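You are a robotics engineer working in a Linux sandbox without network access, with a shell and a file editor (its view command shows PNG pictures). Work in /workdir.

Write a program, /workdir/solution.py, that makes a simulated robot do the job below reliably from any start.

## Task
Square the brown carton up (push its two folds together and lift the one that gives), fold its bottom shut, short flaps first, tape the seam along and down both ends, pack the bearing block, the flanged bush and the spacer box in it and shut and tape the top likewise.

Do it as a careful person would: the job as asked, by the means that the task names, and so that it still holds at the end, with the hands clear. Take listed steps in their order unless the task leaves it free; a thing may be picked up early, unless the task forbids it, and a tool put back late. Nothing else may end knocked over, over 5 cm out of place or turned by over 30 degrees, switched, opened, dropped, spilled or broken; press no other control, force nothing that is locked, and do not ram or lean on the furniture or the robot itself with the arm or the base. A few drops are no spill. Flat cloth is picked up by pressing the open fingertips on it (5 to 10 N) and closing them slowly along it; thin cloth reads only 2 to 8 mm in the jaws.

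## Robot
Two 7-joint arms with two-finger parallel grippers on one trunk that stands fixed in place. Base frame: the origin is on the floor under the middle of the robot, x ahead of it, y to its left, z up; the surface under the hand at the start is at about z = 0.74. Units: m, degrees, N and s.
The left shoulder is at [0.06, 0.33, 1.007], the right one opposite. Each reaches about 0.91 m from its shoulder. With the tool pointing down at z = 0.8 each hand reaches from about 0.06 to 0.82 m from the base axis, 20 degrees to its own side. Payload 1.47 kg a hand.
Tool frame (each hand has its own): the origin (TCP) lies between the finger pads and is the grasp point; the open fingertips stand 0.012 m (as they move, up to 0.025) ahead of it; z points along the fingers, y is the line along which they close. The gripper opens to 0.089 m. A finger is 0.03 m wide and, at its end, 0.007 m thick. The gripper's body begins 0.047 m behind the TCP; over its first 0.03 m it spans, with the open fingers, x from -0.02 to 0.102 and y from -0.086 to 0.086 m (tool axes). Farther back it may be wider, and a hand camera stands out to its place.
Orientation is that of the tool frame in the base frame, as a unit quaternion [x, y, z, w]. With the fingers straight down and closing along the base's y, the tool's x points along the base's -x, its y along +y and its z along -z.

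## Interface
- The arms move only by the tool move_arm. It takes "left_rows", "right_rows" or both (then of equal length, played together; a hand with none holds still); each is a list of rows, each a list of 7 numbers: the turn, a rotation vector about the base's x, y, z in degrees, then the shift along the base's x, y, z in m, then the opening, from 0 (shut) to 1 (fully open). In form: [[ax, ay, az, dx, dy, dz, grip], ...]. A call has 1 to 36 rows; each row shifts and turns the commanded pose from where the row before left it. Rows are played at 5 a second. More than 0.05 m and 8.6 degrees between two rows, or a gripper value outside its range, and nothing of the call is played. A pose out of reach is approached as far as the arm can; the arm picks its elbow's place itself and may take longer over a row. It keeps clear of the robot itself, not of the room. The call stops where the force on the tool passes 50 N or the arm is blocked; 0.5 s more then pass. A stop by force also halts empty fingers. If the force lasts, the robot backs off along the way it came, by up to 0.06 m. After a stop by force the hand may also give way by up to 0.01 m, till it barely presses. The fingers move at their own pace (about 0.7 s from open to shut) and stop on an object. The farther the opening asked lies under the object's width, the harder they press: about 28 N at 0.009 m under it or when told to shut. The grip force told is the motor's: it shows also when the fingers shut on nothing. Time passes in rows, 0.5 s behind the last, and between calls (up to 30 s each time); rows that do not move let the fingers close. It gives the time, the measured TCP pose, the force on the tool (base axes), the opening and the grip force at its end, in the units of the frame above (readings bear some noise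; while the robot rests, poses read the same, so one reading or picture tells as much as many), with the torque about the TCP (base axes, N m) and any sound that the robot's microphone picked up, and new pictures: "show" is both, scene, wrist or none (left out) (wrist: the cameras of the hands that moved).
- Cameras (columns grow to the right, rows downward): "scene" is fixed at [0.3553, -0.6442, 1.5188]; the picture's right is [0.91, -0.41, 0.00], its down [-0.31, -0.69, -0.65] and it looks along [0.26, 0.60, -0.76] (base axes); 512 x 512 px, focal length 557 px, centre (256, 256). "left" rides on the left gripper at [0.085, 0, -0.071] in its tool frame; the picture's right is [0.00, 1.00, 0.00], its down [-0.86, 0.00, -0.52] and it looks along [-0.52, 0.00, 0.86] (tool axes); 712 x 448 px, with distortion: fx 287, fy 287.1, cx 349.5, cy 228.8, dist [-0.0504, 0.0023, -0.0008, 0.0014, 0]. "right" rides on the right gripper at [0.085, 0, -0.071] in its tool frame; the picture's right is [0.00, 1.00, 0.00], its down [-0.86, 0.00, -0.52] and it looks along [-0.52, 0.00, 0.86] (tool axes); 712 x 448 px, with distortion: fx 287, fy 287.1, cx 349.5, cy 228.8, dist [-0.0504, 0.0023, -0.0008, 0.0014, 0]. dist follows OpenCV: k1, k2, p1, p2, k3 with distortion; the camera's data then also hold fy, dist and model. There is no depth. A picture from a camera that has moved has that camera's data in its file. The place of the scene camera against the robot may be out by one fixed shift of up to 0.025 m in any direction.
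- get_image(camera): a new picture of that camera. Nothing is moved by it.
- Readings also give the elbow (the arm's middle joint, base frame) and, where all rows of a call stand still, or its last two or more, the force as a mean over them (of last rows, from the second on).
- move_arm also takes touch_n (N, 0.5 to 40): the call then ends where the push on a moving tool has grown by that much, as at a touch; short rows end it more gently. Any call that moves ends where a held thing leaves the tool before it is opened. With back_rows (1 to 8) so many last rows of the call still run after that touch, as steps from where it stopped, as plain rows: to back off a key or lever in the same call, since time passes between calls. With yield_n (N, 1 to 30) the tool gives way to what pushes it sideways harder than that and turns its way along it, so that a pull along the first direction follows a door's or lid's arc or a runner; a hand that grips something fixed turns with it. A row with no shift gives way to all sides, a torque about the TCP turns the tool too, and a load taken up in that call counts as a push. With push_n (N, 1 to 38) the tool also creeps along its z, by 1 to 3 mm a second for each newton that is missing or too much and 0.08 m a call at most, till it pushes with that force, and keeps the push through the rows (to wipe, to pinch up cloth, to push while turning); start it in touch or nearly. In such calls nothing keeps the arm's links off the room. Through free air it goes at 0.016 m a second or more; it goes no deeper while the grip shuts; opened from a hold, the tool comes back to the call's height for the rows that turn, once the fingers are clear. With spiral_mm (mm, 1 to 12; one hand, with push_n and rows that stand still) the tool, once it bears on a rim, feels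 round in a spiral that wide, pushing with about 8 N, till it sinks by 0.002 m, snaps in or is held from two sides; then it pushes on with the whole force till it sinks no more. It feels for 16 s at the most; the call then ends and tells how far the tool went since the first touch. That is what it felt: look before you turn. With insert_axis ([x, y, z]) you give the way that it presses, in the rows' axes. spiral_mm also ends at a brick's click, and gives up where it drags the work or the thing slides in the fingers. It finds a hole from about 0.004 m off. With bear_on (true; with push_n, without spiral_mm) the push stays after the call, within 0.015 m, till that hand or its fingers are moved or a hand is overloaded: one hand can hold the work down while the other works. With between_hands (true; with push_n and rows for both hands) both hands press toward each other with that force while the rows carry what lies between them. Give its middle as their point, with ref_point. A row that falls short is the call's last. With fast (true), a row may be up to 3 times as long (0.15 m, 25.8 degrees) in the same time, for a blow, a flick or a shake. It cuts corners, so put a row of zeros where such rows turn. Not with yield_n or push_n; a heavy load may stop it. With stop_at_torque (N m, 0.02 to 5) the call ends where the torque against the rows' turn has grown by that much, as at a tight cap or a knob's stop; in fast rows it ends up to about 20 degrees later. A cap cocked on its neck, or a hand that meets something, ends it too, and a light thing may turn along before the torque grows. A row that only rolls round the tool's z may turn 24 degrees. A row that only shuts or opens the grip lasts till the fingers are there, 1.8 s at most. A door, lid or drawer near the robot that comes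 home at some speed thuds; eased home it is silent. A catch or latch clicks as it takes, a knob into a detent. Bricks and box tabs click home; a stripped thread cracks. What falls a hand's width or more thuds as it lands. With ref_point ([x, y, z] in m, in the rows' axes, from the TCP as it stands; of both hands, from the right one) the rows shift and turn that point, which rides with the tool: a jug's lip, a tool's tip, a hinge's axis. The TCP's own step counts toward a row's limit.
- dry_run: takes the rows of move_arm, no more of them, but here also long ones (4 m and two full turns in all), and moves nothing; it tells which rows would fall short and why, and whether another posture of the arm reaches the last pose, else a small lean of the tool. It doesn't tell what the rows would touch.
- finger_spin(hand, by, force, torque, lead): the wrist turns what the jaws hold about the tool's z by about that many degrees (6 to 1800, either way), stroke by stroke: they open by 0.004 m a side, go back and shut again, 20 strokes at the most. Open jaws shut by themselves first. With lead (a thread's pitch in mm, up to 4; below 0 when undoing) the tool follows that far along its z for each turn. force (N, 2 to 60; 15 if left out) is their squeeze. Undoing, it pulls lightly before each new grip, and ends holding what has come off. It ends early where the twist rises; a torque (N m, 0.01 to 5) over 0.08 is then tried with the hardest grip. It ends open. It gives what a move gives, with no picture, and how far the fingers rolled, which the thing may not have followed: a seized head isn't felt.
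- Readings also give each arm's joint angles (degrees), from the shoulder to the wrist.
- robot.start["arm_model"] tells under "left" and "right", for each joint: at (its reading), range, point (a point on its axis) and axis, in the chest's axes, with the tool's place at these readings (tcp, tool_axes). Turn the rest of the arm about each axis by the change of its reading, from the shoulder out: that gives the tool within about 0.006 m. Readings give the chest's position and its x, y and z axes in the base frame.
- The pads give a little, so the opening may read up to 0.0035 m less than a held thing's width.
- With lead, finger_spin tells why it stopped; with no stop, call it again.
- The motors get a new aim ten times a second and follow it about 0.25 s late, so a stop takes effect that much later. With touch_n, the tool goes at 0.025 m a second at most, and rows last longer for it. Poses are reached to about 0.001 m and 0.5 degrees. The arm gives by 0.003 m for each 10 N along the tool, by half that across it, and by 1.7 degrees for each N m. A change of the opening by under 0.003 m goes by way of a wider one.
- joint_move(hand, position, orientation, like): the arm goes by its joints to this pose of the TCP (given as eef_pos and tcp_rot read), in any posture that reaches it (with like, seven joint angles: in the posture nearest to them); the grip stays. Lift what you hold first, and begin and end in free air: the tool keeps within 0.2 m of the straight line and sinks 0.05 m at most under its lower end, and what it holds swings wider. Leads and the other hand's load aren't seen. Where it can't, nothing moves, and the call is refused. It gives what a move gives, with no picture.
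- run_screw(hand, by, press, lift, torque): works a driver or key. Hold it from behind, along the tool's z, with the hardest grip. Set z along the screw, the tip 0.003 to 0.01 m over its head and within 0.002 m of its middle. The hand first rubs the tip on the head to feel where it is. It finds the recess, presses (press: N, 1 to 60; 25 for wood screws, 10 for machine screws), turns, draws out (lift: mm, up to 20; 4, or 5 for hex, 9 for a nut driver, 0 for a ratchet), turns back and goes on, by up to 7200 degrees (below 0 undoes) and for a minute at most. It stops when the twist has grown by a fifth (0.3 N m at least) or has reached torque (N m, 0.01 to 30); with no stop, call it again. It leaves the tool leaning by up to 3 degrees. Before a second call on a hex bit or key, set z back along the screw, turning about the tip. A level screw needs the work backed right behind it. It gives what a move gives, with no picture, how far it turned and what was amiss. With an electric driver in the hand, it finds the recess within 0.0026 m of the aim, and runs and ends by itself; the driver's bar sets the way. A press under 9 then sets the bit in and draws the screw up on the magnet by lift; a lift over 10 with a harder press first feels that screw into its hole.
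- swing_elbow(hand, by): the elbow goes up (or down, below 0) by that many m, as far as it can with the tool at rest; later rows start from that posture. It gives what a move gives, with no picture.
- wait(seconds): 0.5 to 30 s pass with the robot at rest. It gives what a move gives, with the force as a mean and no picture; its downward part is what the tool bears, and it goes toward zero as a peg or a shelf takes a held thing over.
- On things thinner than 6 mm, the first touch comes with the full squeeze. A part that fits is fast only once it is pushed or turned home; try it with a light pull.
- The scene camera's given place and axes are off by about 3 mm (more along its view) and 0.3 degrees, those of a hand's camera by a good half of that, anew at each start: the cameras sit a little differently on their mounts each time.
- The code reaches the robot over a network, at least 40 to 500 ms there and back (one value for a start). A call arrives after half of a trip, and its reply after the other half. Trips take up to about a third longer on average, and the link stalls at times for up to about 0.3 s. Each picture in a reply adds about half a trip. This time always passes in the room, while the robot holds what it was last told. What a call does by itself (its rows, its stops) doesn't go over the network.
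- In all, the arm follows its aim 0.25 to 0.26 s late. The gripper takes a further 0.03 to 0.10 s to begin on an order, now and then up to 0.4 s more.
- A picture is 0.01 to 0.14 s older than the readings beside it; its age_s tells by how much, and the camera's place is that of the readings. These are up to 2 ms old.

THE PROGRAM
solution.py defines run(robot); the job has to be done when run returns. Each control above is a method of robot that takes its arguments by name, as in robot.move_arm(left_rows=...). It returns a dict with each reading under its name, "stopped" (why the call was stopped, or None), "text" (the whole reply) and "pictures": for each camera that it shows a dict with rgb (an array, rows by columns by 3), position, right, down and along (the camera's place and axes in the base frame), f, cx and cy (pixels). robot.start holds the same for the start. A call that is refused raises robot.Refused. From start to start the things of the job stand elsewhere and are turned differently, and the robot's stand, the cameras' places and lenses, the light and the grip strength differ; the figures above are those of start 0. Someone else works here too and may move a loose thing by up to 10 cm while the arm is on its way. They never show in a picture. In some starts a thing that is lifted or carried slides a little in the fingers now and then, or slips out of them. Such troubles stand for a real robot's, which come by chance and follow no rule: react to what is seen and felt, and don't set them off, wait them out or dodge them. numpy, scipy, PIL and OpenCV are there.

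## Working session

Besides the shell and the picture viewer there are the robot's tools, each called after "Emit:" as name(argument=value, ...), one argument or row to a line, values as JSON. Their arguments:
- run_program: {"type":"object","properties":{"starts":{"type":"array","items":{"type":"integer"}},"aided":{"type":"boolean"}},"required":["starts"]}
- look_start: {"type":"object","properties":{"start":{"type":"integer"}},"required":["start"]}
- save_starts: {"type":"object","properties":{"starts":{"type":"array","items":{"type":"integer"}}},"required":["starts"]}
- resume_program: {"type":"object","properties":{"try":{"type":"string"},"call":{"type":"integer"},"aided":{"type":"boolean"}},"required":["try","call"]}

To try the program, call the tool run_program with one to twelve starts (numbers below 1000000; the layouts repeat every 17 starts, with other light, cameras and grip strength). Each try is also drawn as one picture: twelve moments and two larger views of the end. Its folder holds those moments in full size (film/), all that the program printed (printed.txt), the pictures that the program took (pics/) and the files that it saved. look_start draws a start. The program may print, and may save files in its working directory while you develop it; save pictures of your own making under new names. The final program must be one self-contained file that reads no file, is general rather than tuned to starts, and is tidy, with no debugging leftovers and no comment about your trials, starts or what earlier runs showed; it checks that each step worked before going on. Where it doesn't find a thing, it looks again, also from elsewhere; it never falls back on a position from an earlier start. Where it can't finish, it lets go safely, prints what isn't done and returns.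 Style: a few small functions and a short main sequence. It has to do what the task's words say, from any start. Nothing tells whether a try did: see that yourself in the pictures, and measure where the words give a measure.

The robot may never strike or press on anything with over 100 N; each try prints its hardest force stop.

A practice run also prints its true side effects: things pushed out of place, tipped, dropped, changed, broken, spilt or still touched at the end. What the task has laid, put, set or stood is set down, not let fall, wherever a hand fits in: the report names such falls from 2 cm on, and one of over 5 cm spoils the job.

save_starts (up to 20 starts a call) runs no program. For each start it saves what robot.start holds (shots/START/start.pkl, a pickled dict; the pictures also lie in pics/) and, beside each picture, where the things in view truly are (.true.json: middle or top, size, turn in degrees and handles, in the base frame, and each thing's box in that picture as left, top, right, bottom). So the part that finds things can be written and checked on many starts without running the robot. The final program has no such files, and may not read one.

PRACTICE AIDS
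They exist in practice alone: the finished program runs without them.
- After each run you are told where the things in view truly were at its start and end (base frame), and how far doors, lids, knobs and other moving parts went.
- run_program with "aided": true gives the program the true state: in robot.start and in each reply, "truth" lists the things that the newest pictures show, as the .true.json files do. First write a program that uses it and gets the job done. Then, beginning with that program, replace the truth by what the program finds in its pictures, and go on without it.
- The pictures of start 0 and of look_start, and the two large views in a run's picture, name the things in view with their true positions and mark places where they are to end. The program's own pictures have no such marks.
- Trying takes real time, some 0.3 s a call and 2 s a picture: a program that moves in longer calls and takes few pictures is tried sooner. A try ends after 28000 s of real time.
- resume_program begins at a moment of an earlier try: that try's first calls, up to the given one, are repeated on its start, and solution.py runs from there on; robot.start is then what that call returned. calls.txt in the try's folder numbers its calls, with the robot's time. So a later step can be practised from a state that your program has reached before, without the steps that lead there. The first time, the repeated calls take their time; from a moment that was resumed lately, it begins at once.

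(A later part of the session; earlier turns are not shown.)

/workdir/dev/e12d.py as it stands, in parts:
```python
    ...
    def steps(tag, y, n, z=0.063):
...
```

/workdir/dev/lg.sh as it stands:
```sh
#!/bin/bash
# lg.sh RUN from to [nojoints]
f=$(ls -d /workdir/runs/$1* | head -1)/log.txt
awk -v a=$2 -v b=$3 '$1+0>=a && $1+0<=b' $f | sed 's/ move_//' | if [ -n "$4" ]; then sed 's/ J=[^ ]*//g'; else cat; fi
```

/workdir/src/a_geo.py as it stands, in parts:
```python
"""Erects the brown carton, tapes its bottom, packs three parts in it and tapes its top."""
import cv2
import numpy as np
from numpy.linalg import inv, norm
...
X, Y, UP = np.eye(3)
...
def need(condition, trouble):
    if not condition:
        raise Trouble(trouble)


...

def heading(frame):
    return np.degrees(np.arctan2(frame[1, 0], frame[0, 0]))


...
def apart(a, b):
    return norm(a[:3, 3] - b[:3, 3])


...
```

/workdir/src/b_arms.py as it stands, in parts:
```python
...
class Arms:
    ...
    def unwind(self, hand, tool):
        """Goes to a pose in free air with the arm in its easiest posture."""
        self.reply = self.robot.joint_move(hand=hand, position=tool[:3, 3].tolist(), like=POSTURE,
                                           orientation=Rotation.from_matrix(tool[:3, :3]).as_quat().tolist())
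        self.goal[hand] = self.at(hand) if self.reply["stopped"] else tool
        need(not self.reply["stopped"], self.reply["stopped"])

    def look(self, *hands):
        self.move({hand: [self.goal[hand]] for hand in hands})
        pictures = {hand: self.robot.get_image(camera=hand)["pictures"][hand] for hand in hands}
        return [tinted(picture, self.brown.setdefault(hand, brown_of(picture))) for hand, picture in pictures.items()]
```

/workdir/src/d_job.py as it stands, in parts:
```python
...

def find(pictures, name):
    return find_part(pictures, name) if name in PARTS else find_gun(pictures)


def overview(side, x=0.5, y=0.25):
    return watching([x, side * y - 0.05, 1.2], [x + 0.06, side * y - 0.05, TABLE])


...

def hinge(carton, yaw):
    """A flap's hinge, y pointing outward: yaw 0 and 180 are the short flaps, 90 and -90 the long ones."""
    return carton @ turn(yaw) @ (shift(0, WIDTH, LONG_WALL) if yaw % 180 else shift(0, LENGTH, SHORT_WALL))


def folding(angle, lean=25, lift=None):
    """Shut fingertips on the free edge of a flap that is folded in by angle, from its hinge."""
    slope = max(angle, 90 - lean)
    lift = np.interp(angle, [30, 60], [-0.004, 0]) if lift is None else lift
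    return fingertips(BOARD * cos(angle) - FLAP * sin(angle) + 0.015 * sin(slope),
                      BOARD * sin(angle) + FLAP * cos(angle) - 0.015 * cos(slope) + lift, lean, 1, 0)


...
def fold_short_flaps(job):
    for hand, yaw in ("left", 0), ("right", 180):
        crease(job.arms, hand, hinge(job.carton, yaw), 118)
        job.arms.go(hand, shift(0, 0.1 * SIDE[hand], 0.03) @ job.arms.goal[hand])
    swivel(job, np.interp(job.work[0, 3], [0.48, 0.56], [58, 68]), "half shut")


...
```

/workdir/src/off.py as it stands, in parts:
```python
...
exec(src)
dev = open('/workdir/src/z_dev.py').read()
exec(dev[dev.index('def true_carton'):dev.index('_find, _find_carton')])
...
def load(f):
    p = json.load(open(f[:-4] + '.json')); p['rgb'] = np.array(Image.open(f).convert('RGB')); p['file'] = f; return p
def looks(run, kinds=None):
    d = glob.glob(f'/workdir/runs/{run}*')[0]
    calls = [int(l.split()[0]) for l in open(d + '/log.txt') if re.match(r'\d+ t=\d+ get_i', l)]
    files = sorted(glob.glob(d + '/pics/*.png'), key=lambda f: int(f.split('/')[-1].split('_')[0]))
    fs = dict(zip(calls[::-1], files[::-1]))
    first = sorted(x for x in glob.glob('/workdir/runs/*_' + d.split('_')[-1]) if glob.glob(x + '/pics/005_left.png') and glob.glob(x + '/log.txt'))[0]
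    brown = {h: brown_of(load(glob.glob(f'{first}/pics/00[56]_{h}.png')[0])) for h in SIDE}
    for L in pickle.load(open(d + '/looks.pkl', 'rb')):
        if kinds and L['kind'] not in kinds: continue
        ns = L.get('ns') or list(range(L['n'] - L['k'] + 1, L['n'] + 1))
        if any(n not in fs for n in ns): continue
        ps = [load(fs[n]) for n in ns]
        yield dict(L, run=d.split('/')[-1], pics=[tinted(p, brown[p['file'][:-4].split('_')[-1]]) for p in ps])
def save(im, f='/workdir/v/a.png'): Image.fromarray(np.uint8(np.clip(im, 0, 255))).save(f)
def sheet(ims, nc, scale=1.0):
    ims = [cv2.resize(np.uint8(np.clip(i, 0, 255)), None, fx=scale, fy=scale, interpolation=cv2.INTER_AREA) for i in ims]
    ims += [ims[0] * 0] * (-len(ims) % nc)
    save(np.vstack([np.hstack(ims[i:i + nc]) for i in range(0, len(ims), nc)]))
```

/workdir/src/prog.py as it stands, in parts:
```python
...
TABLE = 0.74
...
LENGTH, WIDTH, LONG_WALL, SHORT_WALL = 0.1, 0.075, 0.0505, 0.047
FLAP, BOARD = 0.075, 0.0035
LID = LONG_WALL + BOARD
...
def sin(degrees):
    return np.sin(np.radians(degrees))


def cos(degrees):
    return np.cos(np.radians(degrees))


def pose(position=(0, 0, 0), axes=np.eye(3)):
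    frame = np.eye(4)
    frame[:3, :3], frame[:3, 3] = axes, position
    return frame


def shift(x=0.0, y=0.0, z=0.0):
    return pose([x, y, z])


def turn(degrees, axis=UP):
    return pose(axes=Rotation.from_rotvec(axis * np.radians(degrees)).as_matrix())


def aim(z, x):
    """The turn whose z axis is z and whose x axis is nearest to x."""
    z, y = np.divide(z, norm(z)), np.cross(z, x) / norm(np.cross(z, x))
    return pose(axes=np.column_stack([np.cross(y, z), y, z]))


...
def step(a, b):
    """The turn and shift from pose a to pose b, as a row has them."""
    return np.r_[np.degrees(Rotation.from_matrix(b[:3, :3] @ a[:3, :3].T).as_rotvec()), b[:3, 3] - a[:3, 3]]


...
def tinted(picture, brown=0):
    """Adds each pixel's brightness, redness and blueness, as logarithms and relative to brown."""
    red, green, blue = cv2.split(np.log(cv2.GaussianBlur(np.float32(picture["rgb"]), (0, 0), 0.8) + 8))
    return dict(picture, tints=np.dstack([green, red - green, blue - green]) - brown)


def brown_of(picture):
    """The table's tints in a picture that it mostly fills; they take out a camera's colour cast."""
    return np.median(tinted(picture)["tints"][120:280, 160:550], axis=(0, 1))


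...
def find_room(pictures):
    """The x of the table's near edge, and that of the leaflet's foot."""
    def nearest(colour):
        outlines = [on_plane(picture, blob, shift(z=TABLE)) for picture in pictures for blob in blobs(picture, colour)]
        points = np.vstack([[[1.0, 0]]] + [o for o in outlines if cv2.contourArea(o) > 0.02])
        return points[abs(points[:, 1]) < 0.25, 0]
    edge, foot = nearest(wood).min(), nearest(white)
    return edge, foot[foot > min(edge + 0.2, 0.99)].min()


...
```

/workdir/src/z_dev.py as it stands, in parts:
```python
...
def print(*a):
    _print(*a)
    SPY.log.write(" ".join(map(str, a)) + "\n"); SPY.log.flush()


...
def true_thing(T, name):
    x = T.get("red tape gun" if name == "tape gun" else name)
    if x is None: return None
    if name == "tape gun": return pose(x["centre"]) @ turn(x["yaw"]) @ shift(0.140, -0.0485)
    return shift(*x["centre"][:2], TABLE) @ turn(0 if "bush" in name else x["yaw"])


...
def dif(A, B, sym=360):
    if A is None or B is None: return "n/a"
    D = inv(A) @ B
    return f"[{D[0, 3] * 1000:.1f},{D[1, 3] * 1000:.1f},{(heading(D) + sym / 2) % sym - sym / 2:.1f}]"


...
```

View /workdir/v/a.png

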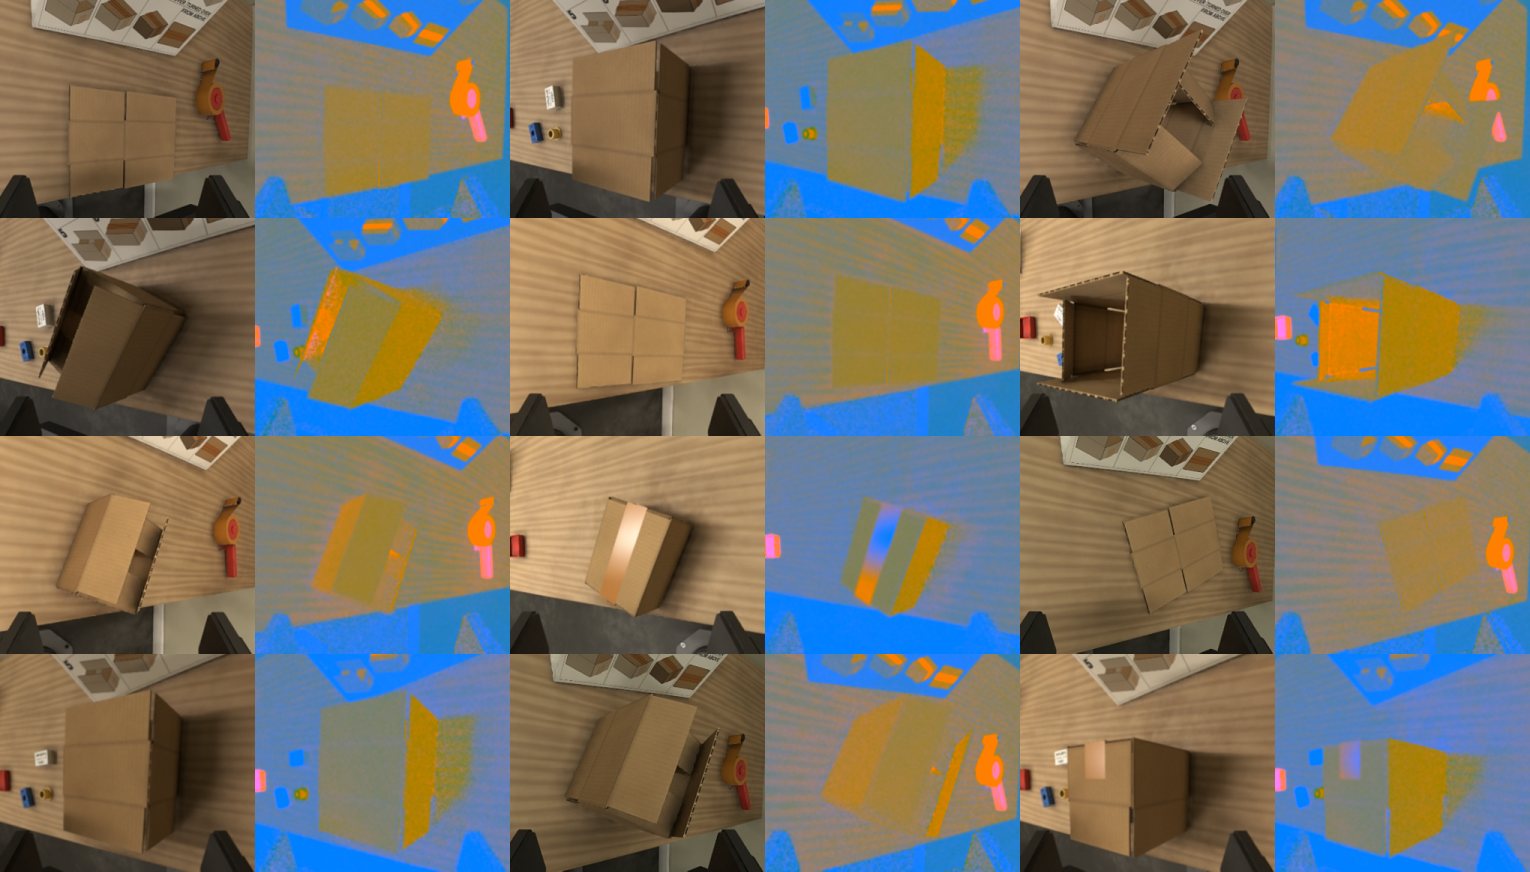

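```bash
cd /workdir/src && cat > c_see.py <<'E'
# ---------------------------------------------------------------- seeing

def tints_of(rgb):
    """Each pixel's brightness, redness and blueness, as logarithms."""
    red, green, blue = cv2.split(np.log(cv2.GaussianBlur(np.float32(rgb), (0, 0), 0.7) + 8))
    return np.dstack([green, red - green, blue - green])


def brown_of(picture):
    """The table's tints in a picture that it mostly fills; they take out a camera's colour cast."""
    return np.median(tints_of(picture["rgb"][120:280, 160:550]), axis=(0, 1))


class View:
    """A picture without distortion, its tints relative to the table's."""

    def __init__(self, picture, brown):
        lens = np.array([[picture["f"], 0, picture["cx"]], [0, picture["fy"], picture["cy"]], [0, 0, 1]])
        maps = cv2.initUndistortRectifyMap(lens, np.float64(picture["dist"]), None, lens, picture["rgb"].shape[1::-1], cv2.CV_32F)
        self.tints = tints_of(cv2.remap(picture["rgb"], *maps, cv2.INTER_CUBIC, borderMode=cv2.BORDER_REPLICATE)) - brown
        self.matrix = lens @ [picture["right"], picture["down"], picture["along"]]
        self.eye = np.array(picture["position"])

    def pixels(self, points):
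        """Where points show, as column + 1j * row."""
        u, v, depth = np.moveaxis((points - self.eye) @ self.matrix.T, -1, 0)
        return (u + 1j * v) / np.maximum(depth, 0.01)

    def on_level(self, pixels, height=0.0):
        """The x and y of what the pixels show, if it lies this high over the table."""
        rays = np.c_[pixels.real, pixels.imag, np.ones(len(pixels))] @ inv(self.matrix).T
        return np.float32(self.eye[:2] + rays[:, :2] * (self.eye[2] - TABLE - height) / np.maximum(-rays[:, 2:], 0.05))

    def blobs(self, colour):
        mask = cv2.morphologyEx(np.uint8(colour(*cv2.split(self.tints))), cv2.MORPH_OPEN, np.ones((3, 3)))
        return [c[:, 0] @ [1, 1j] for c in cv2.findContours(mask, cv2.RETR_EXTERNAL, cv2.CHAIN_APPROX_NONE)[0] if len(c) > 20]

    def edges(self):
        """How sharp an edge each pixel lies on, as a complex number that turns twice as fast as the edge."""
        smooth = np.dstack([self.tints[..., 0], 3 * cv2.GaussianBlur(self.tints[..., 1:], (0, 0), 0.8)])
        down, right = np.gradient(smooth, axis=(0, 1))
        edges = ((down - 1j * right) ** 2).sum(2)
        return edges / (abs(edges) + cv2.GaussianBlur(abs(edges), (0, 0), 3) + 3e-4)


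def placed(frame, points):
    return points @ frame[:3, :3].T + frame[:3, 3]


def wood(bright, red, blue):
    return (bright > -0.6) & (abs(red) < 0.08) & (abs(blue) < 0.15)


def white(bright, red, blue):
    return (bright > -0.2) & (red < -0.07) & (red > -0.35) & (blue > 0.16)


def find_room(views):
    """The x of the table's near edge, and that of the leaflet's foot."""
    def nearest(colour):
        outlines = [view.on_level(blob) for view in views for blob in view.blobs(colour)]
        points = np.vstack([[[1.0, 0]]] + [o for o in outlines if cv2.contourArea(o) > 0.02])
        return points[abs(points[:, 1]) < 0.25, 0]
    edge, foot = nearest(wood).min(), nearest(white)
    return edge, foot[foot > min(edge + 0.2, 0.99)].min()


def find_part(views, name):
    return None


def find_gun(views):
    return None


def hinge(carton, yaw):
    """A flap's hinge, y pointing outward: yaw 0 and 180 are the short flaps, 90 and -90 the long ones."""
    return carton @ turn(yaw) @ (shift(0, WIDTH, LONG_WALL) if yaw % 180 else shift(0, LENGTH, SHORT_WALL))


def panel(frame, half, height):
    """Three corners of a panel that stands on the frame's x axis."""
    return placed(frame, np.array([[-half, 0, 0], [half, 0, 0], [-half, 0, height]]))


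def flap_panel(yaw, angle):
    return panel(hinge(pose(), yaw) @ turn(angle, X) @ shift(y=BOARD / 2), LENGTH if yaw % 180 else WIDTH, FLAP)


def carton_panels(shape, floor):
    """The panels that a carton of this shape shows, the table being at z = floor."""
    if shape == "flat":
        return [panel(shift(0, -0.05, 0.01) @ turn(90, X), LONG_WALL + FLAP, height) for height in (0.2, -0.152)]
    x, y, top, angles = SHAPES[shape]
    x, y = x + 0.003, y + 0.003
    walls = [panel(turn(yaw) @ shift(0, b, floor), a, top - floor) for yaw, a, b in ((0, x, y), (90, y, x), (180, x, y), (270, y, x))]
    flaps = [flap_panel(90 * quarter, angle) for quarter, angle in enumerate(2 * angles)]
    return walls + (flaps or [panel(shift(0, y, top) @ turn(90, X), x, 2 * y)])


def visible_edges(panels, eye):
    """Pairs of near points all along those edges of the panels that the eye can see."""
    sides = [side for a, b, c in panels for side in ((a, b), (a, c), (b, b + c - a), (c, b + c - a))]
    lines = [np.linspace(a, b, int(norm(b - a) / 0.012) + 2)[1:-1] for a, b in sides]
    pairs = np.vstack([np.stack([line, line + (line[1] - line[0]) / 10], 1) for line in lines])
    for a, b, c in panels:
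        u, v, far = ((pairs[:, 0] - eye) @ np.linalg.pinv([b - a, c - a, a - eye])).T
        pairs = pairs[(far < 1.015) | (np.minimum(u, v) < 0) | (np.maximum(u, v) > far)]
    return pairs


def support(view, edges, pairs):
    """How well the view's edges bear out each of these pairs of points."""
    at, beside = np.moveaxis(view.pixels(pairs), -1, 0)
    found = cv2.remap(edges, np.float32(at.real), np.float32(at.imag), cv2.INTER_LINEAR) @ [1, 1j]
    return (found * np.conj(beside - at) / (beside - at + 1e-9)).real


SHAPES = {"lying": (SHORT_WALL + FLAP, LENGTH, WIDTH + BOARD, ()),
          "open": (WIDTH, LENGTH, 0.049, (0, 0)),
          "half shut": (WIDTH, LENGTH, 0.049, (58, 0)),
          "folded": (WIDTH, LENGTH, LONG_WALL, (87, 41)),
          "shut": (WIDTH, LENGTH, LID, ()),
          "on end": (0.086, WIDTH, LENGTH + BOARD, ())}


def find_carton(views, shape, guess):
    """Shifts and turns the guess, first in wide steps, then in fine ones, till the carton's edges fit."""
    panels = np.array(carton_panels(shape, TABLE - guess[2, 3]))
    fields = [view.edges() for view in views]
    wide = (0.008, 27, 15) if shape == "flat" else (0.008, 15, 6)
    for grain, shifts, turns in wide, (0.003, 4, 4), (0.001, 3, 3):
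        grid = grain * np.mgrid[-shifts:shifts + 1, -shifts:shifts + 1, :1].reshape(3, -1).T
        tried = [guess @ turn(375 * grain * k) for k in range(-turns, turns + 1)]
        scores = 0
        for view, field in zip(views, fields):
            edges = cv2.GaussianBlur(np.float32(np.dstack([field.real, field.imag])), (0, 0), 0.5 + 250 * grain)
            pairs = visible_edges(panels, placed(inv(guess), view.eye))
            scores += np.array([support(view, edges, placed(frame, pairs) + grid[:, None, None]).mean(1) for frame in tried])
        best = np.unravel_index(scores.argmax(), scores.shape)
        guess = pose(grid[best[1]]) @ tried[best[0]]
    find_carton.score = scores[best] / len(views)
    return guess if scores[best] > 0.1 * len(views) else None


E
python3 - <<'E'
s=open('d_job.py').read()
a=s.index("def hinge"); b=s.index("def folding")
s=s[:a]+s[b:]
open('d_job.py','w').write(s)
s=open('b_arms.py').read()
s=s.replace("return [tinted(picture,","return [View(picture,")
open('b_arms.py','w').write(s)
s=open('off.py').read()
s=s.replace("pics=[tinted(p, brown[p['file'][:-4].split('_')[-1]]) for p in ps])","raw=ps, pics=[View(p, brown[p['file'][:-4].split('_')[-1]]) for p in ps], brown=[brown[p['file'][:-4].split('_')[-1]] for p in ps])")
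s+='''def rgb_of(L, k):
    t = L['pics'][k].tints + L['brown'][k]
    return np.ascontiguousarray(np.clip(np.exp(np.dstack([t[..., 0] + t[..., 1], t[..., 0], t[..., 0] + t[..., 2]])) - 8, 0, 255).astype(np.uint8))
def norm_look(L):
    sh, g, t = L['shape'], L['guess'], L['true']
    if 'across' in sh: sh, g, t = sh.split()[0], g @ turn(90), t @ turn(90)
    return sh, g, t
'''
open('off.py','w').write(s)
E
cat > t3.py <<'E'
from off import *
import time
for r in sys.argv[1:]:
    for L in looks(r,['carton']):
        sh,g,t=norm_look(L)
        if sh=='on end': g,t=g@shift(-0.036),t@shift(-0.036)
        t0=time.time(); v=find_carton(L['pics'],sh,g)
        print(r,L['n'],sh,dif(t,v),'%.2f'%find_carton.score,'%.1fs'%(time.time()-t0))
E
python3 t3.py 035_start15 035_start6 035_start10
```

```text
035_start15 5 flat [2.2,-3.0,0.2] 0.30 4.3s
035_start15 44 flat [2.0,-1.0,0.0] 0.43 4.3s
035_start15 54 flat [1.2,-1.0,-0.4] 0.42 4.4s
035_start15 73 lying [1.2,1.5,-0.2] 0.30 0.9s
035_start15 84 open [0.8,0.0,1.5] 0.30 1.4s
035_start15 104 half shut [1.7,-0.9,-0.7] 0.34 1.5s
035_start15 122 folded [2.6,-0.2,0.1] 0.38 1.4s
035_start6 58 flat [2.0,-1.0,0.0] 0.39 4.4s
035_start6 68 flat [3.4,-0.8,0.4] 0.44 4.4s
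035_start6 87 lying [1.7,1.2,0.3] 0.29 1.0s
035_start6 98 open [5.3,2.6,1.9] 0.26 1.4s
035_start6 118 half shut [0.6,-2.8,-1.4] 0.32 1.4s
035_start6 136 folded [0.4,-3.1,-0.9] 0.38 1.4s
035_start6 190 shut [1.2,-1.7,0.3] 0.42 0.9s
035_start6 201 shut [0.0,-2.1,0.1] 0.42 0.8s
035_start6 212 on end [1.6,3.6,-0.3] 0.43 0.8s
035_start6 223 open [0.0,-2.8,-0.3] 0.36 1.4s
035_start6 235 open [2.8,-1.3,-0.3] 0.35 1.3s
035_start6 275 open [2.1,-1.0,-0.4] 0.34 1.3s
035_start6 295 half shut [2.2,-2.7,-0.3] 0.36 1.2s
035_start6 313 folded [1.5,-2.9,-0.5] 0.40 1.1s
035_start6 369 shut [0.7,-3.0,0.0] 0.41 0.8s
035_start10 5 flat [-0.1,-3.1,-0.6] 0.36 4.2s
035_start10 44 flat [-0.0,-3.2,0.0] 0.36 4.3s
035_start10 54 flat [1.0,-2.0,0.6] 0.39 4.4s
035_start10 73 lying [1.2,1.0,1.5] 0.25 1.0s
035_start10 84 open [1.5,-2.0,2.1] 0.29 1.5s
035_start10 104 half shut [1.3,-1.0,-0.7] 0.31 1.5s
035_start10 122 folded [1.2,-1.6,0.7] 0.35 1.5s
035_start10 179 shut [-2.0,-1.7,0.1] 0.33 1.0s
035_start10 190 shut [1.2,-1.0,-3.0] 0.35 0.9s
035_start10 201 on end [0.9,3.0,-0.5] 0.40 0.9s
035_start10 212 open [1.2,-1.0,1.4] 0.35 1.4s
035_start10 224 open [0.9,2.0,0.1] 0.31 1.3s
```

```bash
cd /workdir/src && cat > t4.py <<'E'
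from off import *
import time
rng=np.random.default_rng(0)
ims=[]
for r in sys.argv[1:]:
    out=[]
    for L in looks(r,['carton']):
        sh,g,t=norm_look(L)
        if sh=='on end': g,t=g@shift(-0.036),t@shift(-0.036)
        a=rng.uniform(0,360); g2=shift(0.1*cos(a),0.1*sin(a))@t@turn(rng.uniform(-12,12))
        v=find_carton(L['pics'],sh,g2); s1=find_carton.score
        w=find_carton(L['pics'],sh,t@turn(60 if sh=='flat' else 35))
        out.append(f"{L['n']} {sh} {dif(t,v)} {s1:.2f}/{find_carton.score:.2f}")
        if r=='035_start10' and L['n'] in (73,190,84):
            for k,view in enumerate(L['pics']):
                im=cv2.resize(rgb_of(L,k),None,fx=2,fy=2)
                for T,c in (t,(0,255,0)),(v,(255,0,255)):
                    for z in view.pixels(placed(T,visible_edges(np.array(carton_panels(sh,TABLE-T[2,3])),placed(inv(T),view.eye))[:,0])):
                        cv2.circle(im,(int(z.real*2+1),int(z.imag*2+1)),1,c,-1)
                ims.append(im[120:680,440:1000])
    print(r,'; '.join(out))
sheet(ims,3,0.9)
E
python3 t4.py 035_start15 035_start6 035_start10
```

```text
035_start15 5 flat [3.7,3.2,-0.3] 0.30/0.20; 44 flat [1.7,-1.5,0.0] 0.43/0.29; 54 flat [0.7,-1.2,-0.2] 0.42/0.29; 73 lying [1.6,1.9,-0.1] 0.31/0.08; 84 open [0.7,-0.1,1.4] 0.29/0.12; 104 half shut [1.0,-0.8,-0.7] 0.34/0.13; 122 folded [2.4,-0.3,0.1] 0.38/0.14
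035_start6 58 flat [2.3,-1.2,0.1] 0.39/0.24; 68 flat [3.3,-0.6,0.6] 0.44/0.31; 87 lying [1.2,1.2,0.0] 0.29/0.09; 98 open [4.4,0.8,1.5] 0.26/0.13; 118 half shut [0.1,-2.3,-1.3] 0.32/0.13; 136 folded [-0.4,-2.5,-0.9] 0.38/0.14; 190 shut [1.0,-1.8,0.3] 0.42/0.15; 201 shut [0.1,-1.6,-0.1] 0.42/0.17; 212 on end [1.3,2.4,0.3] 0.43/0.16; 223 open [0.1,-2.1,-0.3] 0.36/0.13; 235 open [2.3,-0.9,-0.4] 0.35/0.12; 275 open [2.4,-1.1,-0.8] 0.35/0.11; 295 half shut [2.0,-3.0,-0.4] 0.36/0.12; 313 folded [0.7,-2.9,-0.5] 0.40/0.09; 369 shut [1.3,-2.7,0.2] 0.40/0.15
035_start10 5 flat [-0.7,-3.0,-0.4] 0.37/0.19; 44 flat [0.2,-3.3,-0.0] 0.36/0.19; 54 flat [1.4,-2.6,0.5] 0.39/0.23; 73 lying [1.0,1.7,1.6] 0.25/0.06; 84 open [2.4,-2.1,2.2] 0.29/0.11; 104 half shut [-0.0,-0.6,-0.9] 0.31/0.14; 122 folded [1.4,-1.3,0.4] 0.35/0.13; 179 shut [-1.1,-1.8,0.1] 0.33/0.15; 190 shut [1.4,-0.4,-3.5] 0.35/0.14; 201 on end [0.2,3.0,-0.3] 0.40/0.16; 212 open [0.4,-0.9,1.1] 0.35/0.13; 224 open [1.2,2.0,-0.3] 0.32/0.13
```

View /workdir/v/a.png

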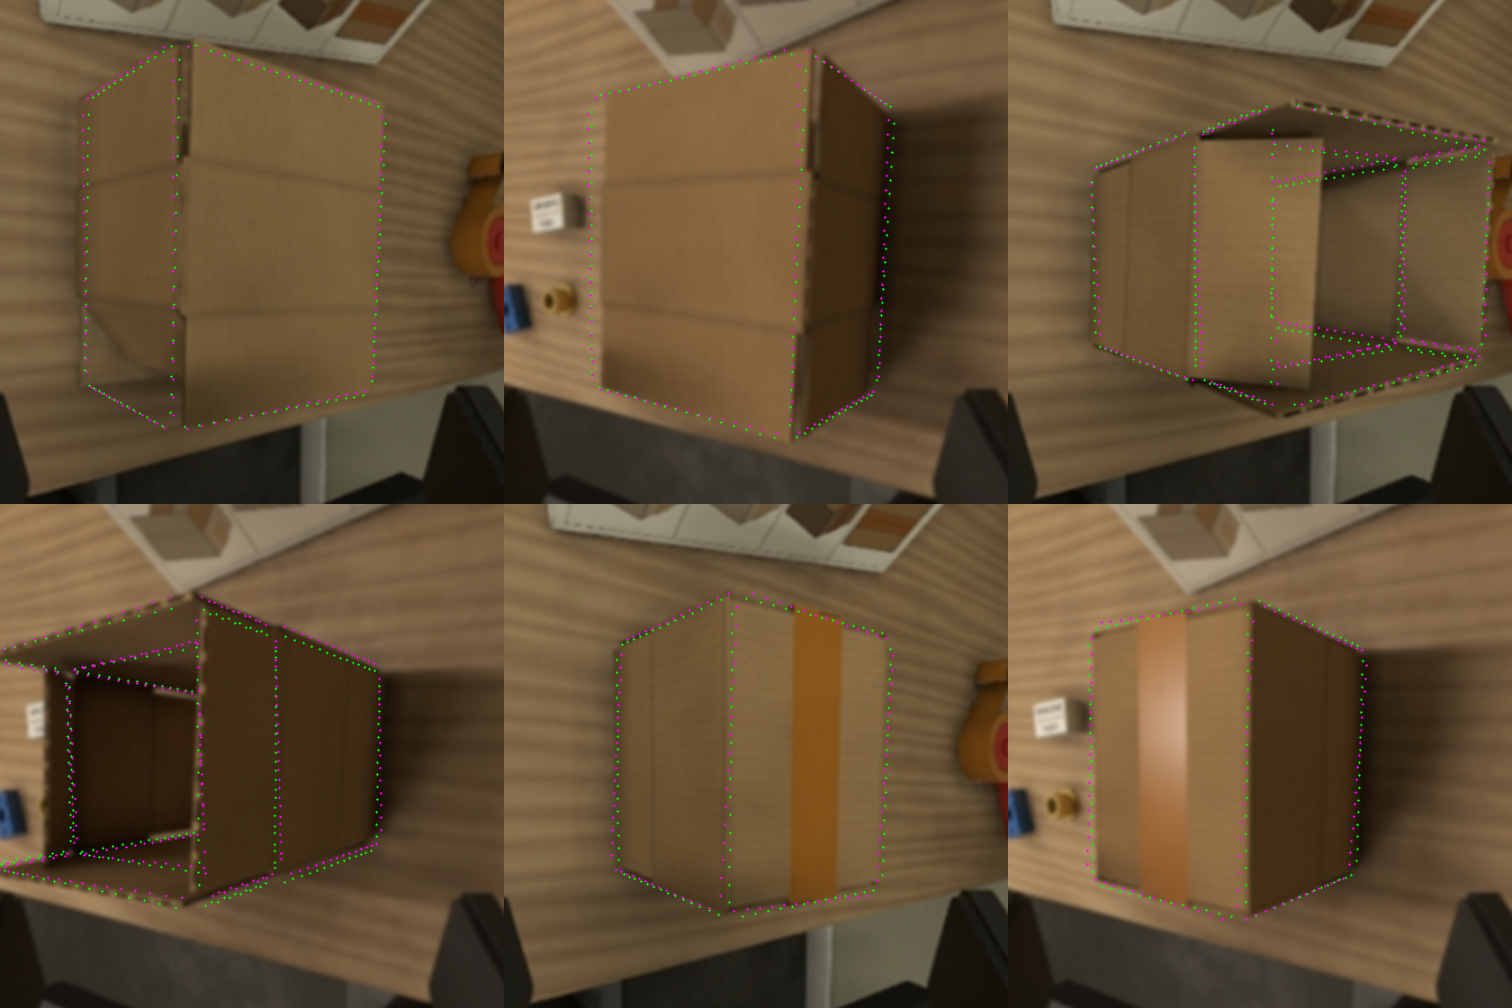

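```bash
cd /workdir/src && python3 - <<'E'
s=open('c_see.py').read()
a=s.index("    def edges(self):")
s=s[:a]+'''    def support(self, pairs, blur):
        """How well the picture bears out an edge through each of these pairs of near points."""
        at, beside = np.moveaxis(self.pixels(pairs), -1, 0)
        found = cv2.remap(self.edges(round(blur, 1)), np.float32(at.real), np.float32(at.imag), cv2.INTER_LINEAR)
        return (found @ [1, 1j] * np.conj(beside - at) / (beside - at + 1e-9)).real

    @lru_cache(8)
    def edges(self, blur):
        """How sharp an edge each pixel lies on, as a vector that turns twice as fast as the edge."""
        down, right = np.gradient(np.dstack([self.tints[..., 0], 3 * blurred(self.tints[..., 1:], 0.8)]), axis=(0, 1))
        edges = ((down - 1j * right) ** 2).sum(2)
        edges /= abs(edges) + blurred(abs(edges), 3) + 3e-4
        return blurred(np.dstack([edges.real, edges.imag]), blur)


class Model:
    """A thing's edges: those of flat panels, each given by three corners, and level rings (radius, z)."""

    def __init__(self, panels=(), rings=(), frame=pose()):
        self.panels = [placed(frame, corners) for corners in panels]
        sides = [side for a, b, c in self.panels for side in ((a, b), (a, c), (b, b + c - a), (c, b + c - a))]
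        spacing = max([0.0] + [norm(b - a) for a, b in sides]) / 16
        lines = [np.linspace(a, b, int(norm(b - a) / spacing) + 3)[1:] for a, b in sides]
        round_it = np.linspace(0, 360, 41)
        lines += [placed(frame, np.c_[r * cos(round_it), r * sin(round_it), z + 0 * round_it]) for r, z in rings]
        self.pairs = np.vstack([np.stack([line, line + np.gradient(line, axis=0) / 10], 1)[:-1] for line in lines])

    def seen_from(self, eye):
        pairs = self.pairs
        for a, b, c in self.panels:
            u, v, far = ((pairs[:, 0] - eye) @ np.linalg.pinv([b - a, c - a, a - eye])).T
            pairs = pairs[(far < 1.015) | (np.minimum(u, v) < 0) | (np.maximum(u, v) > far)]
        return pairs

    def fit(self, views, guess, reach, twist, grain):
        """Shifts and turns the guess in its xy plane, in ever finer steps. Gives the best score and its pose."""
        for grain, angle in (grain, 3.0), (grain / 2.7, 1.1), (grain / 8, 0.4):
            count = int(reach / grain)
            grid = grain * np.mgrid[-count:count + 1, -count:count + 1].reshape(2, -1).T @ guess[:3, :2].T
            turned = [guess @ turn(degrees) for degrees in np.arange(-twist, twist + 0.1, angle)]
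            scores = 0
            for view in views:
                eye = placed(inv(guess), view.eye)
                pairs, blur = self.seen_from(eye), 0.5 + 100 * grain / norm(eye)
                scores += np.array([view.support(placed(frame, pairs) + grid[:, None, None], blur).mean(1) for frame in turned])
            best = np.unravel_index(scores.argmax(), scores.shape)
            guess, reach, twist = pose(grid[best[1]]) @ turned[best[0]], 1.6 * grain, min(twist, 1.6 * angle)
        return scores[best] / len(views), guess


def panel(frame, half, height):
    """A panel that stands on the frame's x axis."""
    return placed(frame, np.array([[-half, 0, 0], [half, 0, 0], [-half, 0, height]]))


def box(x, y, low, high, frame=pose()):
    """The four walls and the lid of a box that reaches x and y from its middle."""
    walls = [panel(frame @ turn(90 * quarter) @ shift(0, b, low), a, high - low) for quarter, (a, b) in enumerate(2 * [(x, y), (y, x)])]
    return walls + [panel(frame @ shift(0, y, high) @ turn(90, X), x, 2 * y)]


def hinge(carton, yaw):
    """A flap's hinge, y pointing outward: yaw 0 and 180 are the short flaps, 90 and 270 the long ones."""
    return carton @ turn(yaw) @ (shift(0, WIDTH, LONG_WALL) if yaw % 180 else shift(0, LENGTH, SHORT_WALL))


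def carton_model(shape, floor):
    """The carton's middle is its origin, and the table is at z = floor."""
    if shape == "flat":
        return Model([panel(shift(0, -0.05, 0.01) @ turn(90, X), LONG_WALL + FLAP, far) for far in (0.2, -0.152)])
    if shape == "lying":
        return Model(box(SHORT_WALL + FLAP, LENGTH, floor, -floor, pose(axes=[X, [0, 1, LEAN], UP])))
    if shape == "on end":
        return Model(box(0.088, WIDTH + 0.002, floor, -floor, shift(-0.036)))
    if shape == "shut":
        return Model(box(WIDTH + 0.002, LENGTH, floor, LID))
    flaps = [panel(hinge(pose(), yaw) @ turn(angle, X) @ shift(y=BOARD / 2), LENGTH if yaw % 180 else WIDTH, FLAP)
             for yaw, angle in zip((0, 90, 180, 270), FLAP_ANGLES[shape])]
    return Model(box(WIDTH + 0.002, LENGTH + 0.002, floor, 0.049)[:4] + flaps)


LEAN = -0.08
FLAP_ANGLES = {"locked": (40, 0, 0, 0), "open": (0, 0, 0, 0), "half shut": (58, 0, 58, 0), "folded": (87, 41, 87, 41)}


def find_carton(views, shape, guess):
    reach, twist = (0.22, 45) if shape == "flat" else (0.125, 21)
    score, found = carton_model(shape, TABLE - guess[2, 3]).fit(views, guess, reach, twist, 0.008)
    find_carton.score = score
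    return found if score > 0.19 else None


COLOURS = {"wood": lambda bright, red, blue: (bright > -0.6) & (abs(red) < 0.08) & (abs(blue) < 0.15),
           "white": lambda bright, red, blue: (bright > -0.2) & (red < -0.07) & (red > -0.35) & (blue > 0.16),
           "blue": lambda bright, red, blue: (red < -0.42) & (blue > 0.55),
           "brass": lambda bright, red, blue: (blue + red < -0.17) & (red < 0.15),
           "red": lambda bright, red, blue: (red > 0.4) & (blue > 0)}


def find_room(views):
    """The x of the table's near edge, and that of the leaflet's foot."""
    def nearest(colour):
        outlines = [outline for view in views for outline in view.outlines(colour, 0, 0.02, np.inf)]
        points = np.vstack([[[1.0, 0]]] + outlines)
        return points[abs(points[:, 1]) < 0.25, 0]
    edge, foot = nearest("wood").min(), nearest("white")
    return edge, foot[foot > min(edge + 0.2, 0.99)].min()


# The gun's frame has its origin on top of the roll's hub and its x axis along the handle.
ROLL = [(0.013, 0.004), (0.0365, 0), (0.054, 0)]
BUSH = [(0.0165, 0.03), (0.0115, 0.03), (0.023, 0.005)]

# Each thing's colour, with the height and the area at which it shows, and the ways in which the thing
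# can lie: its model, how far it can be turned, and its width for fingers that close along x and along y.
THINGS = {"tape gun": ("red", 0.053, 0.0045, [(Model(box(0.064, 0.01, -0.03, -0.01, shift(-0.124, -0.028)), ROLL), 90, (1, 0.022))]),
          "flanged bush": ("brass", 0.015, 0.0012, [(Model(rings=BUSH), 0, (0.033, 0.033)),
                                                    (Model((), BUSH, shift(0, 0.015, 0.023) @ turn(104, X)), 180, (1, 0.03))]),
          "bearing block": ("blue", 0.02, 0.003, [(Model(box(0.035, y / 2, 0, z)), 90, (0.07, y)) for y, z in ((0.04, 0.026), (0.026, 0.04))]),
          "spacer box": ("white", 0.025, 0.003, [(Model(box(0.035, y / 2, 0, z)), 90, (0.07, y)) for y, z in ((0.045, 0.03), (0.03, 0.045))])}


def find(views, name):
    """A thing's place and its widths: the best fit at any patch of its colour."""
    colour, height, area, ways = THINGS[name]
    best, found = 0.2, None
    find.all = []
    for view in views:
        for outline in view.outlines(colour, height, area / 3, area * 2.5):
            (x, y), _ = cv2.minEnclosingCircle(outline)
            for model, twist, widths in ways if 0.28 < x < 0.95 and abs(y) < 0.75 else ():
                score, place = model.fit([view], shift(x, y, TABLE + height * (name == "tape gun")), 0.017, twist, 0.004)
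                find.all.append((score, place, widths))
                if score > best:
                    best, found = score, (place, widths)
    return found


def gun_in_hand(view, expected):
    """Where the gun is, if it has slid or swung between the fingers."""
    score, place = Model((), ROLL, turn(-90, X)).fit([view], expected @ turn(90, X), 0.025, 15, 0.002)
    gun_in_hand.score = score
    need(score > 0.2, "the tape gun does not sit in the hand as it should")
    return place @ turn(-90, X)


'''
a=s.index("    def on_level"); b=s.index("    def support")
s=s[:a]+'''    def outlines(self, colour, height, least, most):
        """The patches of a colour whose area is in these bounds, as x and y at this height over the table."""
        mask = cv2.morphologyEx(np.uint8(COLOURS[colour](*cv2.split(self.tints))), cv2.MORPH_OPEN, np.ones((2, 2)))
        for contour in cv2.findContours(mask, cv2.RETR_EXTERNAL, cv2.CHAIN_APPROX_NONE)[0]:
            rays = np.c_[contour[:, 0], np.ones(len(contour))] @ inv(self.matrix).T
            outline = np.float32(self.eye[:2] + rays[:, :2] * (self.eye[2] - TABLE - height) / np.maximum(-rays[:, 2:], 0.05))
            if least < cv2.contourArea(outline) < most:
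                yield outline

'''+s[b:]
s=s.replace('''def tints_of(rgb):''','''def blurred(image, width):
    return cv2.GaussianBlur(np.float32(image), (0, 0), width)


def tints_of(rgb):''').replace("cv2.GaussianBlur(np.float32(rgb), (0, 0), 0.7)","blurred(rgb, 0.7)")
open('c_see.py','w').write(s)
s=open('a_geo.py').read()
s=s.replace("import cv2\n","from functools import lru_cache\n\nimport cv2\n")
s=s.replace("def heading(","def placed(frame, points):\n    return points @ frame[:3, :3].T + frame[:3, 3]\n\n\ndef heading(")
open('a_geo.py','w').write(s)
s=open('d_job.py').read()
a=s.index("def find(pictures"); b=s.index("def overview")
s=s[:a]+s[b:]
open('d_job.py','w').write(s)
s=open('z_dev.py').read()
s=s.replace('turn(x["yaw"]) @ shift(0.140, -0.0485)','turn(x["yaw"]) @ shift(0.035, 0.011, 0.024)')
open('z_dev.py','w').write(s)
s=open('off.py').read()
s=s.replace("    return sh, g, t\n","    if sh == 'open' and g[2, 3] > 0.85: sh = 'locked'\n    return sh, g, t\n")
open('off.py','w').write(s)
E
cat > t5.py <<'E'
from off import *
import time
for r in sys.argv[1:]:
    out=[]
    for L in looks(r,list(THINGS)):
        n=L['kind']; t=true_thing(L['truth'],n); t0=time.time(); v=find(L['pics'],n)
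        good=[s for s,p,w in find.all if t is not None and apart(p,t)<0.015 and w==THINGS[n][3][0][2]]
        alt=[s for s,p,w in find.all if t is not None and apart(p,t)<0.03 and w!=THINGS[n][3][0][2]]
        bad=[s for s,p,w in find.all if t is None or apart(p,t)>0.03]
        out.append(f"{L['n']} {n.split()[1]} {dif(t,v and v[0],180)} {max(good+[0]):.2f}/{max(alt+[0]):.2f}/{max(bad+[0]):.2f}".replace(' 0.',' .').replace('/0.','/.'))
    print(r,'; '.join(out))
E
python3 t5.py 035_start15 035_start6 035_start10 028_start9 028_start16
cat > t3.py <<'E'
from off import *
for r in sys.argv[1:]:
    out=[]
    for L in looks(r,['carton']):
        sh,g,t=norm_look(L)
        if sh=='flat': continue
        v=find_carton(L['pics'],sh,g)
        out.append(f"{L['n']} {sh} {dif(t,v)} {find_carton.score:.2f}")
    print(r,'; '.join(out))
E
python3 t3.py 035_start15 035_start6 035_start10
```

```text
035_start15 5 bush [3.7,2.2,0.0] .48/.32/.00; 5 block [-3.6,-1.2,1.1] .61/.45/.00; 5 box [3.2,2.5,1.2] .55/.29/.23; 5 gun [3.0,-1.2,-0.7] .53/.00/.22; 8 box [2.1,1.6,0.2] .61/.16/.21; 19 bush [1.8,1.8,0.0] .55/.32/.00; 30 block [-2.0,-1.5,-0.4] .63/.18/.00; 129 gun [1.7,-1.8,-0.7] .54/.00/.09
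035_start6 5 bush [0.9,1.1,0.0] .49/.37/.00; 5 block [-0.4,0.9,-0.1] .56/.27/.00; 5 box [-1.3,0.8,0.4] .58/.34/.25; 5 gun n/a .00/.00/.56; 8 gun [5.5,-1.1,-0.9] .56/.00/.18; 11 box [-0.7,0.6,0.0] .61/.25/.00; 19 box [-0.3,-0.2,-0.7] .54/.29/.00; 22 box [0.8,1.9,0.1] .62/.30/.22; 33 block [0.4,0.3,-0.9] .62/.26/.00; 44 bush [0.9,-0.7,0.0] .55/.28/.00; 143 gun [4.6,0.1,-0.5] .53/.00/.11; 238 bush [1.6,-0.8,0.0] .56/.23/.00; 249 block [-0.0,0.1,-0.5] .62/.17/.00; 261 box [-1.0,-0.0,0.3] .59/.17/.00; 321 gun [3.9,-0.4,-0.5] .53/.00/.12
035_start10 5 bush [2.2,1.1,0.0] .49/.35/.00; 5 block [-0.0,-3.0,-0.5] .60/.49/.00; 5 box [-2.6,2.8,-0.1] .54/.38/.28; 5 gun [0.1,-2.8,-0.6] .54/.00/.20; 8 box [3.2,1.9,-0.5] .57/.27/.00; 19 bush [1.7,1.3,0.0] .51/.30/.00; 30 block [2.3,1.2,-0.5] .63/.17/.00; 129 gun [1.3,-2.1,-0.2] .53/.00/.09; 227 bush [2.2,1.8,0.0] .53/.23/.00
028_start9 5 bush [-0.8,-3.8,0.0] .46/.20/.00; 5 block [3.8,-1.3,1.0] .58/.46/.00; 5 box [2.8,3.1,0.1] .54/.37/.24; 5 gun [0.3,-1.1,-0.2] .55/.00/.19; 8 block [0.8,-4.3,0.5] .63/.26/.00; 19 bush [0.2,-3.3,0.0] .51/.28/.00; 30 box [-0.4,3.8,0.0] .60/.15/.00; 129 gun [0.4,-1.3,-0.6] .56/.00/.17
028_start16 5 bush [-0.4,-3.7,0.0] .50/.37/.00; 5 block [1.4,-0.1,-0.6] .63/.35/.00; 5 box [0.0,0.4,0.5] .56/.34/.22; 5 gun [2.7,-1.7,-0.9] .55/.00/.18; 8 block [0.8,-1.5,-0.6] .54/.26/.00; 19 bush [-0.5,-1.3,0.0] .43/.29/.00; 30 box [-0.3,1.7,0.1] .50/.19/.28
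035_start15 73 lying [5.0,1.4,0.3] 0.29; 84 locked [1.8,-0.0,1.6] 0.35; 104 half shut [1.6,-0.5,-0.5] 0.33; 122 folded [2.1,-0.9,0.3] 0.39
035_start6 87 lying [4.6,0.2,-0.4] 0.32; 98 locked [4.3,-0.4,2.1] 0.29; 118 half shut [1.3,-1.9,0.3] 0.32; 136 folded [0.2,-3.9,-1.1] 0.39; 190 shut [2.0,1.4,0.1] 0.42; 201 shut [-0.0,-2.1,0.4] 0.46; 212 on end [1.6,1.6,0.3] 0.47; 223 open [0.0,-2.8,-0.1] 0.38; 235 open [2.8,-1.3,-0.5] 0.36; 275 open [3.1,-1.1,-0.2] 0.36; 295 half shut [2.0,-1.5,-0.9] 0.36; 313 folded [1.2,-3.3,-0.7] 0.43; 369 shut [1.0,-0.8,-0.3] 0.39
035_start10 73 lying [6.3,0.9,-0.6] 0.26; 84 locked [2.5,-1.9,2.3] 0.35; 104 half shut [2.0,-1.9,-1.3] 0.29; 122 folded [0.1,-2.1,-0.3] 0.35; 179 shut [-3.7,-4.0,-0.8] 0.33; 190 shut [-2.8,0.0,-0.2] 0.35; 201 on end [0.9,4.0,0.2] 0.39; 212 open [0.2,-1.0,1.6] 0.35; 224 open [0.9,1.0,-0.0] 0.30
```

```bash
cd /workdir/src && grep -A1 -h "carry:456" ../runs/035_start{6,10,15}/log.txt | grep withdraw | grep -o "J=[^ ]*" | tr '\n' ' '; echo; ../dev/lg.sh 035_start6 9 23 1 | cut -c1-170; cat > t6.py <<'E'
from off import *
brown=brown_of(load('/workdir/runs/028_start16/pics/006_right.png'))
CAM=shift(0.085, 0, -0.071) @ aim([-0.517, 0, 0.856], Y)
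G=shift(-0.092,-0.028,-0.022)@aim([1,0,-1],X)
for f in ['034_start16/pics/181','034_start16/pics/183','034_start16/pics/186','034_start16/pics/216','033_start16/pics/186']:
    p=load(f'/workdir/runs/{f}_right.png'); v=View(p,brown)
    tool=pose(p['position'],np.transpose([p['right'],p['down'],p['along']]))@inv(CAM)
    e=tool@inv(G); g=gun_in_hand(v,e); D=inv(e)@g
    print(f,step(pose(),D)*[1,1,1,1e3,1e3,1e3],'roller',(placed(D,np.array([.105,-.0595,-.024]))-[.105,-.0595,-.024])*1e3,'%.2f'%gun_in_hand.score)
ims=[]
for r,n in ('035_start6',235),('035_start10',224),('034',223):
    L=[L for L in looks(r,['carton']) if L['n']==n][0]
    for k in 0,1:
        z=L['pics'][k].pixels(placed(L['true'],np.array([0,0.1-0.2*k,-0.02])))
        ims.append(cv2.resize(rgb_of(L,k)[int(z.imag)-60:int(z.imag)+60,int(z.real)-45:int(z.real)+45],None,fx=2.5,fy=2.5)*1.6)
sheet(ims,6)
E
python3 t6.py
```

```text
J=[115,28,-126,120,67,68,-24] J=[83,63,-123,119,94,104,-29] J=[23,-15,-17,123,37,44,-7] J=[35,-16,-28,124,32,42,-4] J=[114,28,-126,120,67,68,-24] J=[115,28,-126,120,68,68,-24] J=[85,60,-122,118,92,101,-29] J=[85,60,-122,118,92,101,-29] J=[112,53,-136,132,77,89,-28] J=[37,-36,-26,139,18,40,9] J=[-9,-31,10,136,48,53,-12] J=[6,-31,-2,137,40,48,-7] J=[113,52,-136,133,77,88,-29] J=[112,52,-136,132,76,88,-28] J=[116,51,-137,133,75,86,-28] J=[114,51,-137,132,76,87,-28] J=[33,-43,-22,143,16,43,11] J=[115,59,-142,137,76,93,-28] 
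9 t=17 park:368/pick:326 |l p=[0.738,0.146,0.876] e=[0,2,0],0 F=[-0.2,-1.2,0.9] w=89.0
10 t=19 park:368/pick:327 |l p=[0.737,0.146,0.875] e=[-1,2,0],0 F=[0.0,-0.2,0.1] w=89.0
11 t=19 get_i park:368/pick:327
12 t=21 park:368/pick:332 |l p=[0.738,0.144,0.817] e=[0,0,1],0 F=[1.1,0.7,-0.3] w=68.7
13 t=23 park:368/pick:333 |l p=[0.738,0.144,0.777] e=[0,0,1],0 F=[-0.6,-0.5,0.1] w=68.7
14 t=25 park:368/pick:336 |l p=[0.738,0.144,0.776] e=[0,0,1],0 F=[-0.0,-0.1,-0.2] w=0.0
15 t=26 park:368/pick:340 |l p=[0.738,0.144,0.776] e=[0,0,1],0 F=[-0.1,0.0,-0.0] w=69.1
16 t=28 park:368/pick:341 |l p=[0.738,0.144,0.876] e=[0,0,1],0 F=[0.2,-0.6,0.5] w=69.1
17 t=30 park:368/pick:326 |l p=[0.738,0.144,0.876] e=[0,0,0],0 F=[0.0,-0.0,0.1] w=88.9
18 t=31 park:368/pick:327 |l p=[0.738,0.144,0.876] e=[0,0,0],0 F=[0.1,0.2,0.3] w=88.9
19 t=31 get_i park:368/pick:327
20 t=36 park:368/pick:326 |l p=[0.803,0.086,0.876] e=[1,0,-1],0 F=[0.1,-0.3,-0.4] w=88.9
21 t=37 park:368/pick:327 |l p=[0.803,0.086,0.877] e=[1,0,-1],0 F=[0.1,0.1,0.1] w=88.9
22 t=37 get_i park:368/pick:327
23 t=39 park:368/pick:332 |l p=[0.804,0.087,0.816] e=[3,1,-1],0 F=[1.4,0.0,-0.4] w=88.9
034_start16/pics/181 [-0.    -3.24   0.     2.211  0.    -1.249] roller [3.4   0.    4.724] 0.37
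034_start16/pics/183 [ 0.     1.26   0.     5.266  0.    -7.75 ] roller [  4.713   0.    -10.053] 0.38
034_start16/pics/186 [ 0.     0.86  -0.     5.739  0.    -8.022] roller [ 5.367  0.    -9.595] 0.35
034_start16/pics/216 [ 0.     0.86  -0.     6.48   0.    -8.763] roller [  6.108   0.    -10.336] 0.34
033_start16/pics/186 [-0.     0.56  -0.     6.491 -0.    -2.739] roller [ 6.251 -0.    -3.764] 0.32
```

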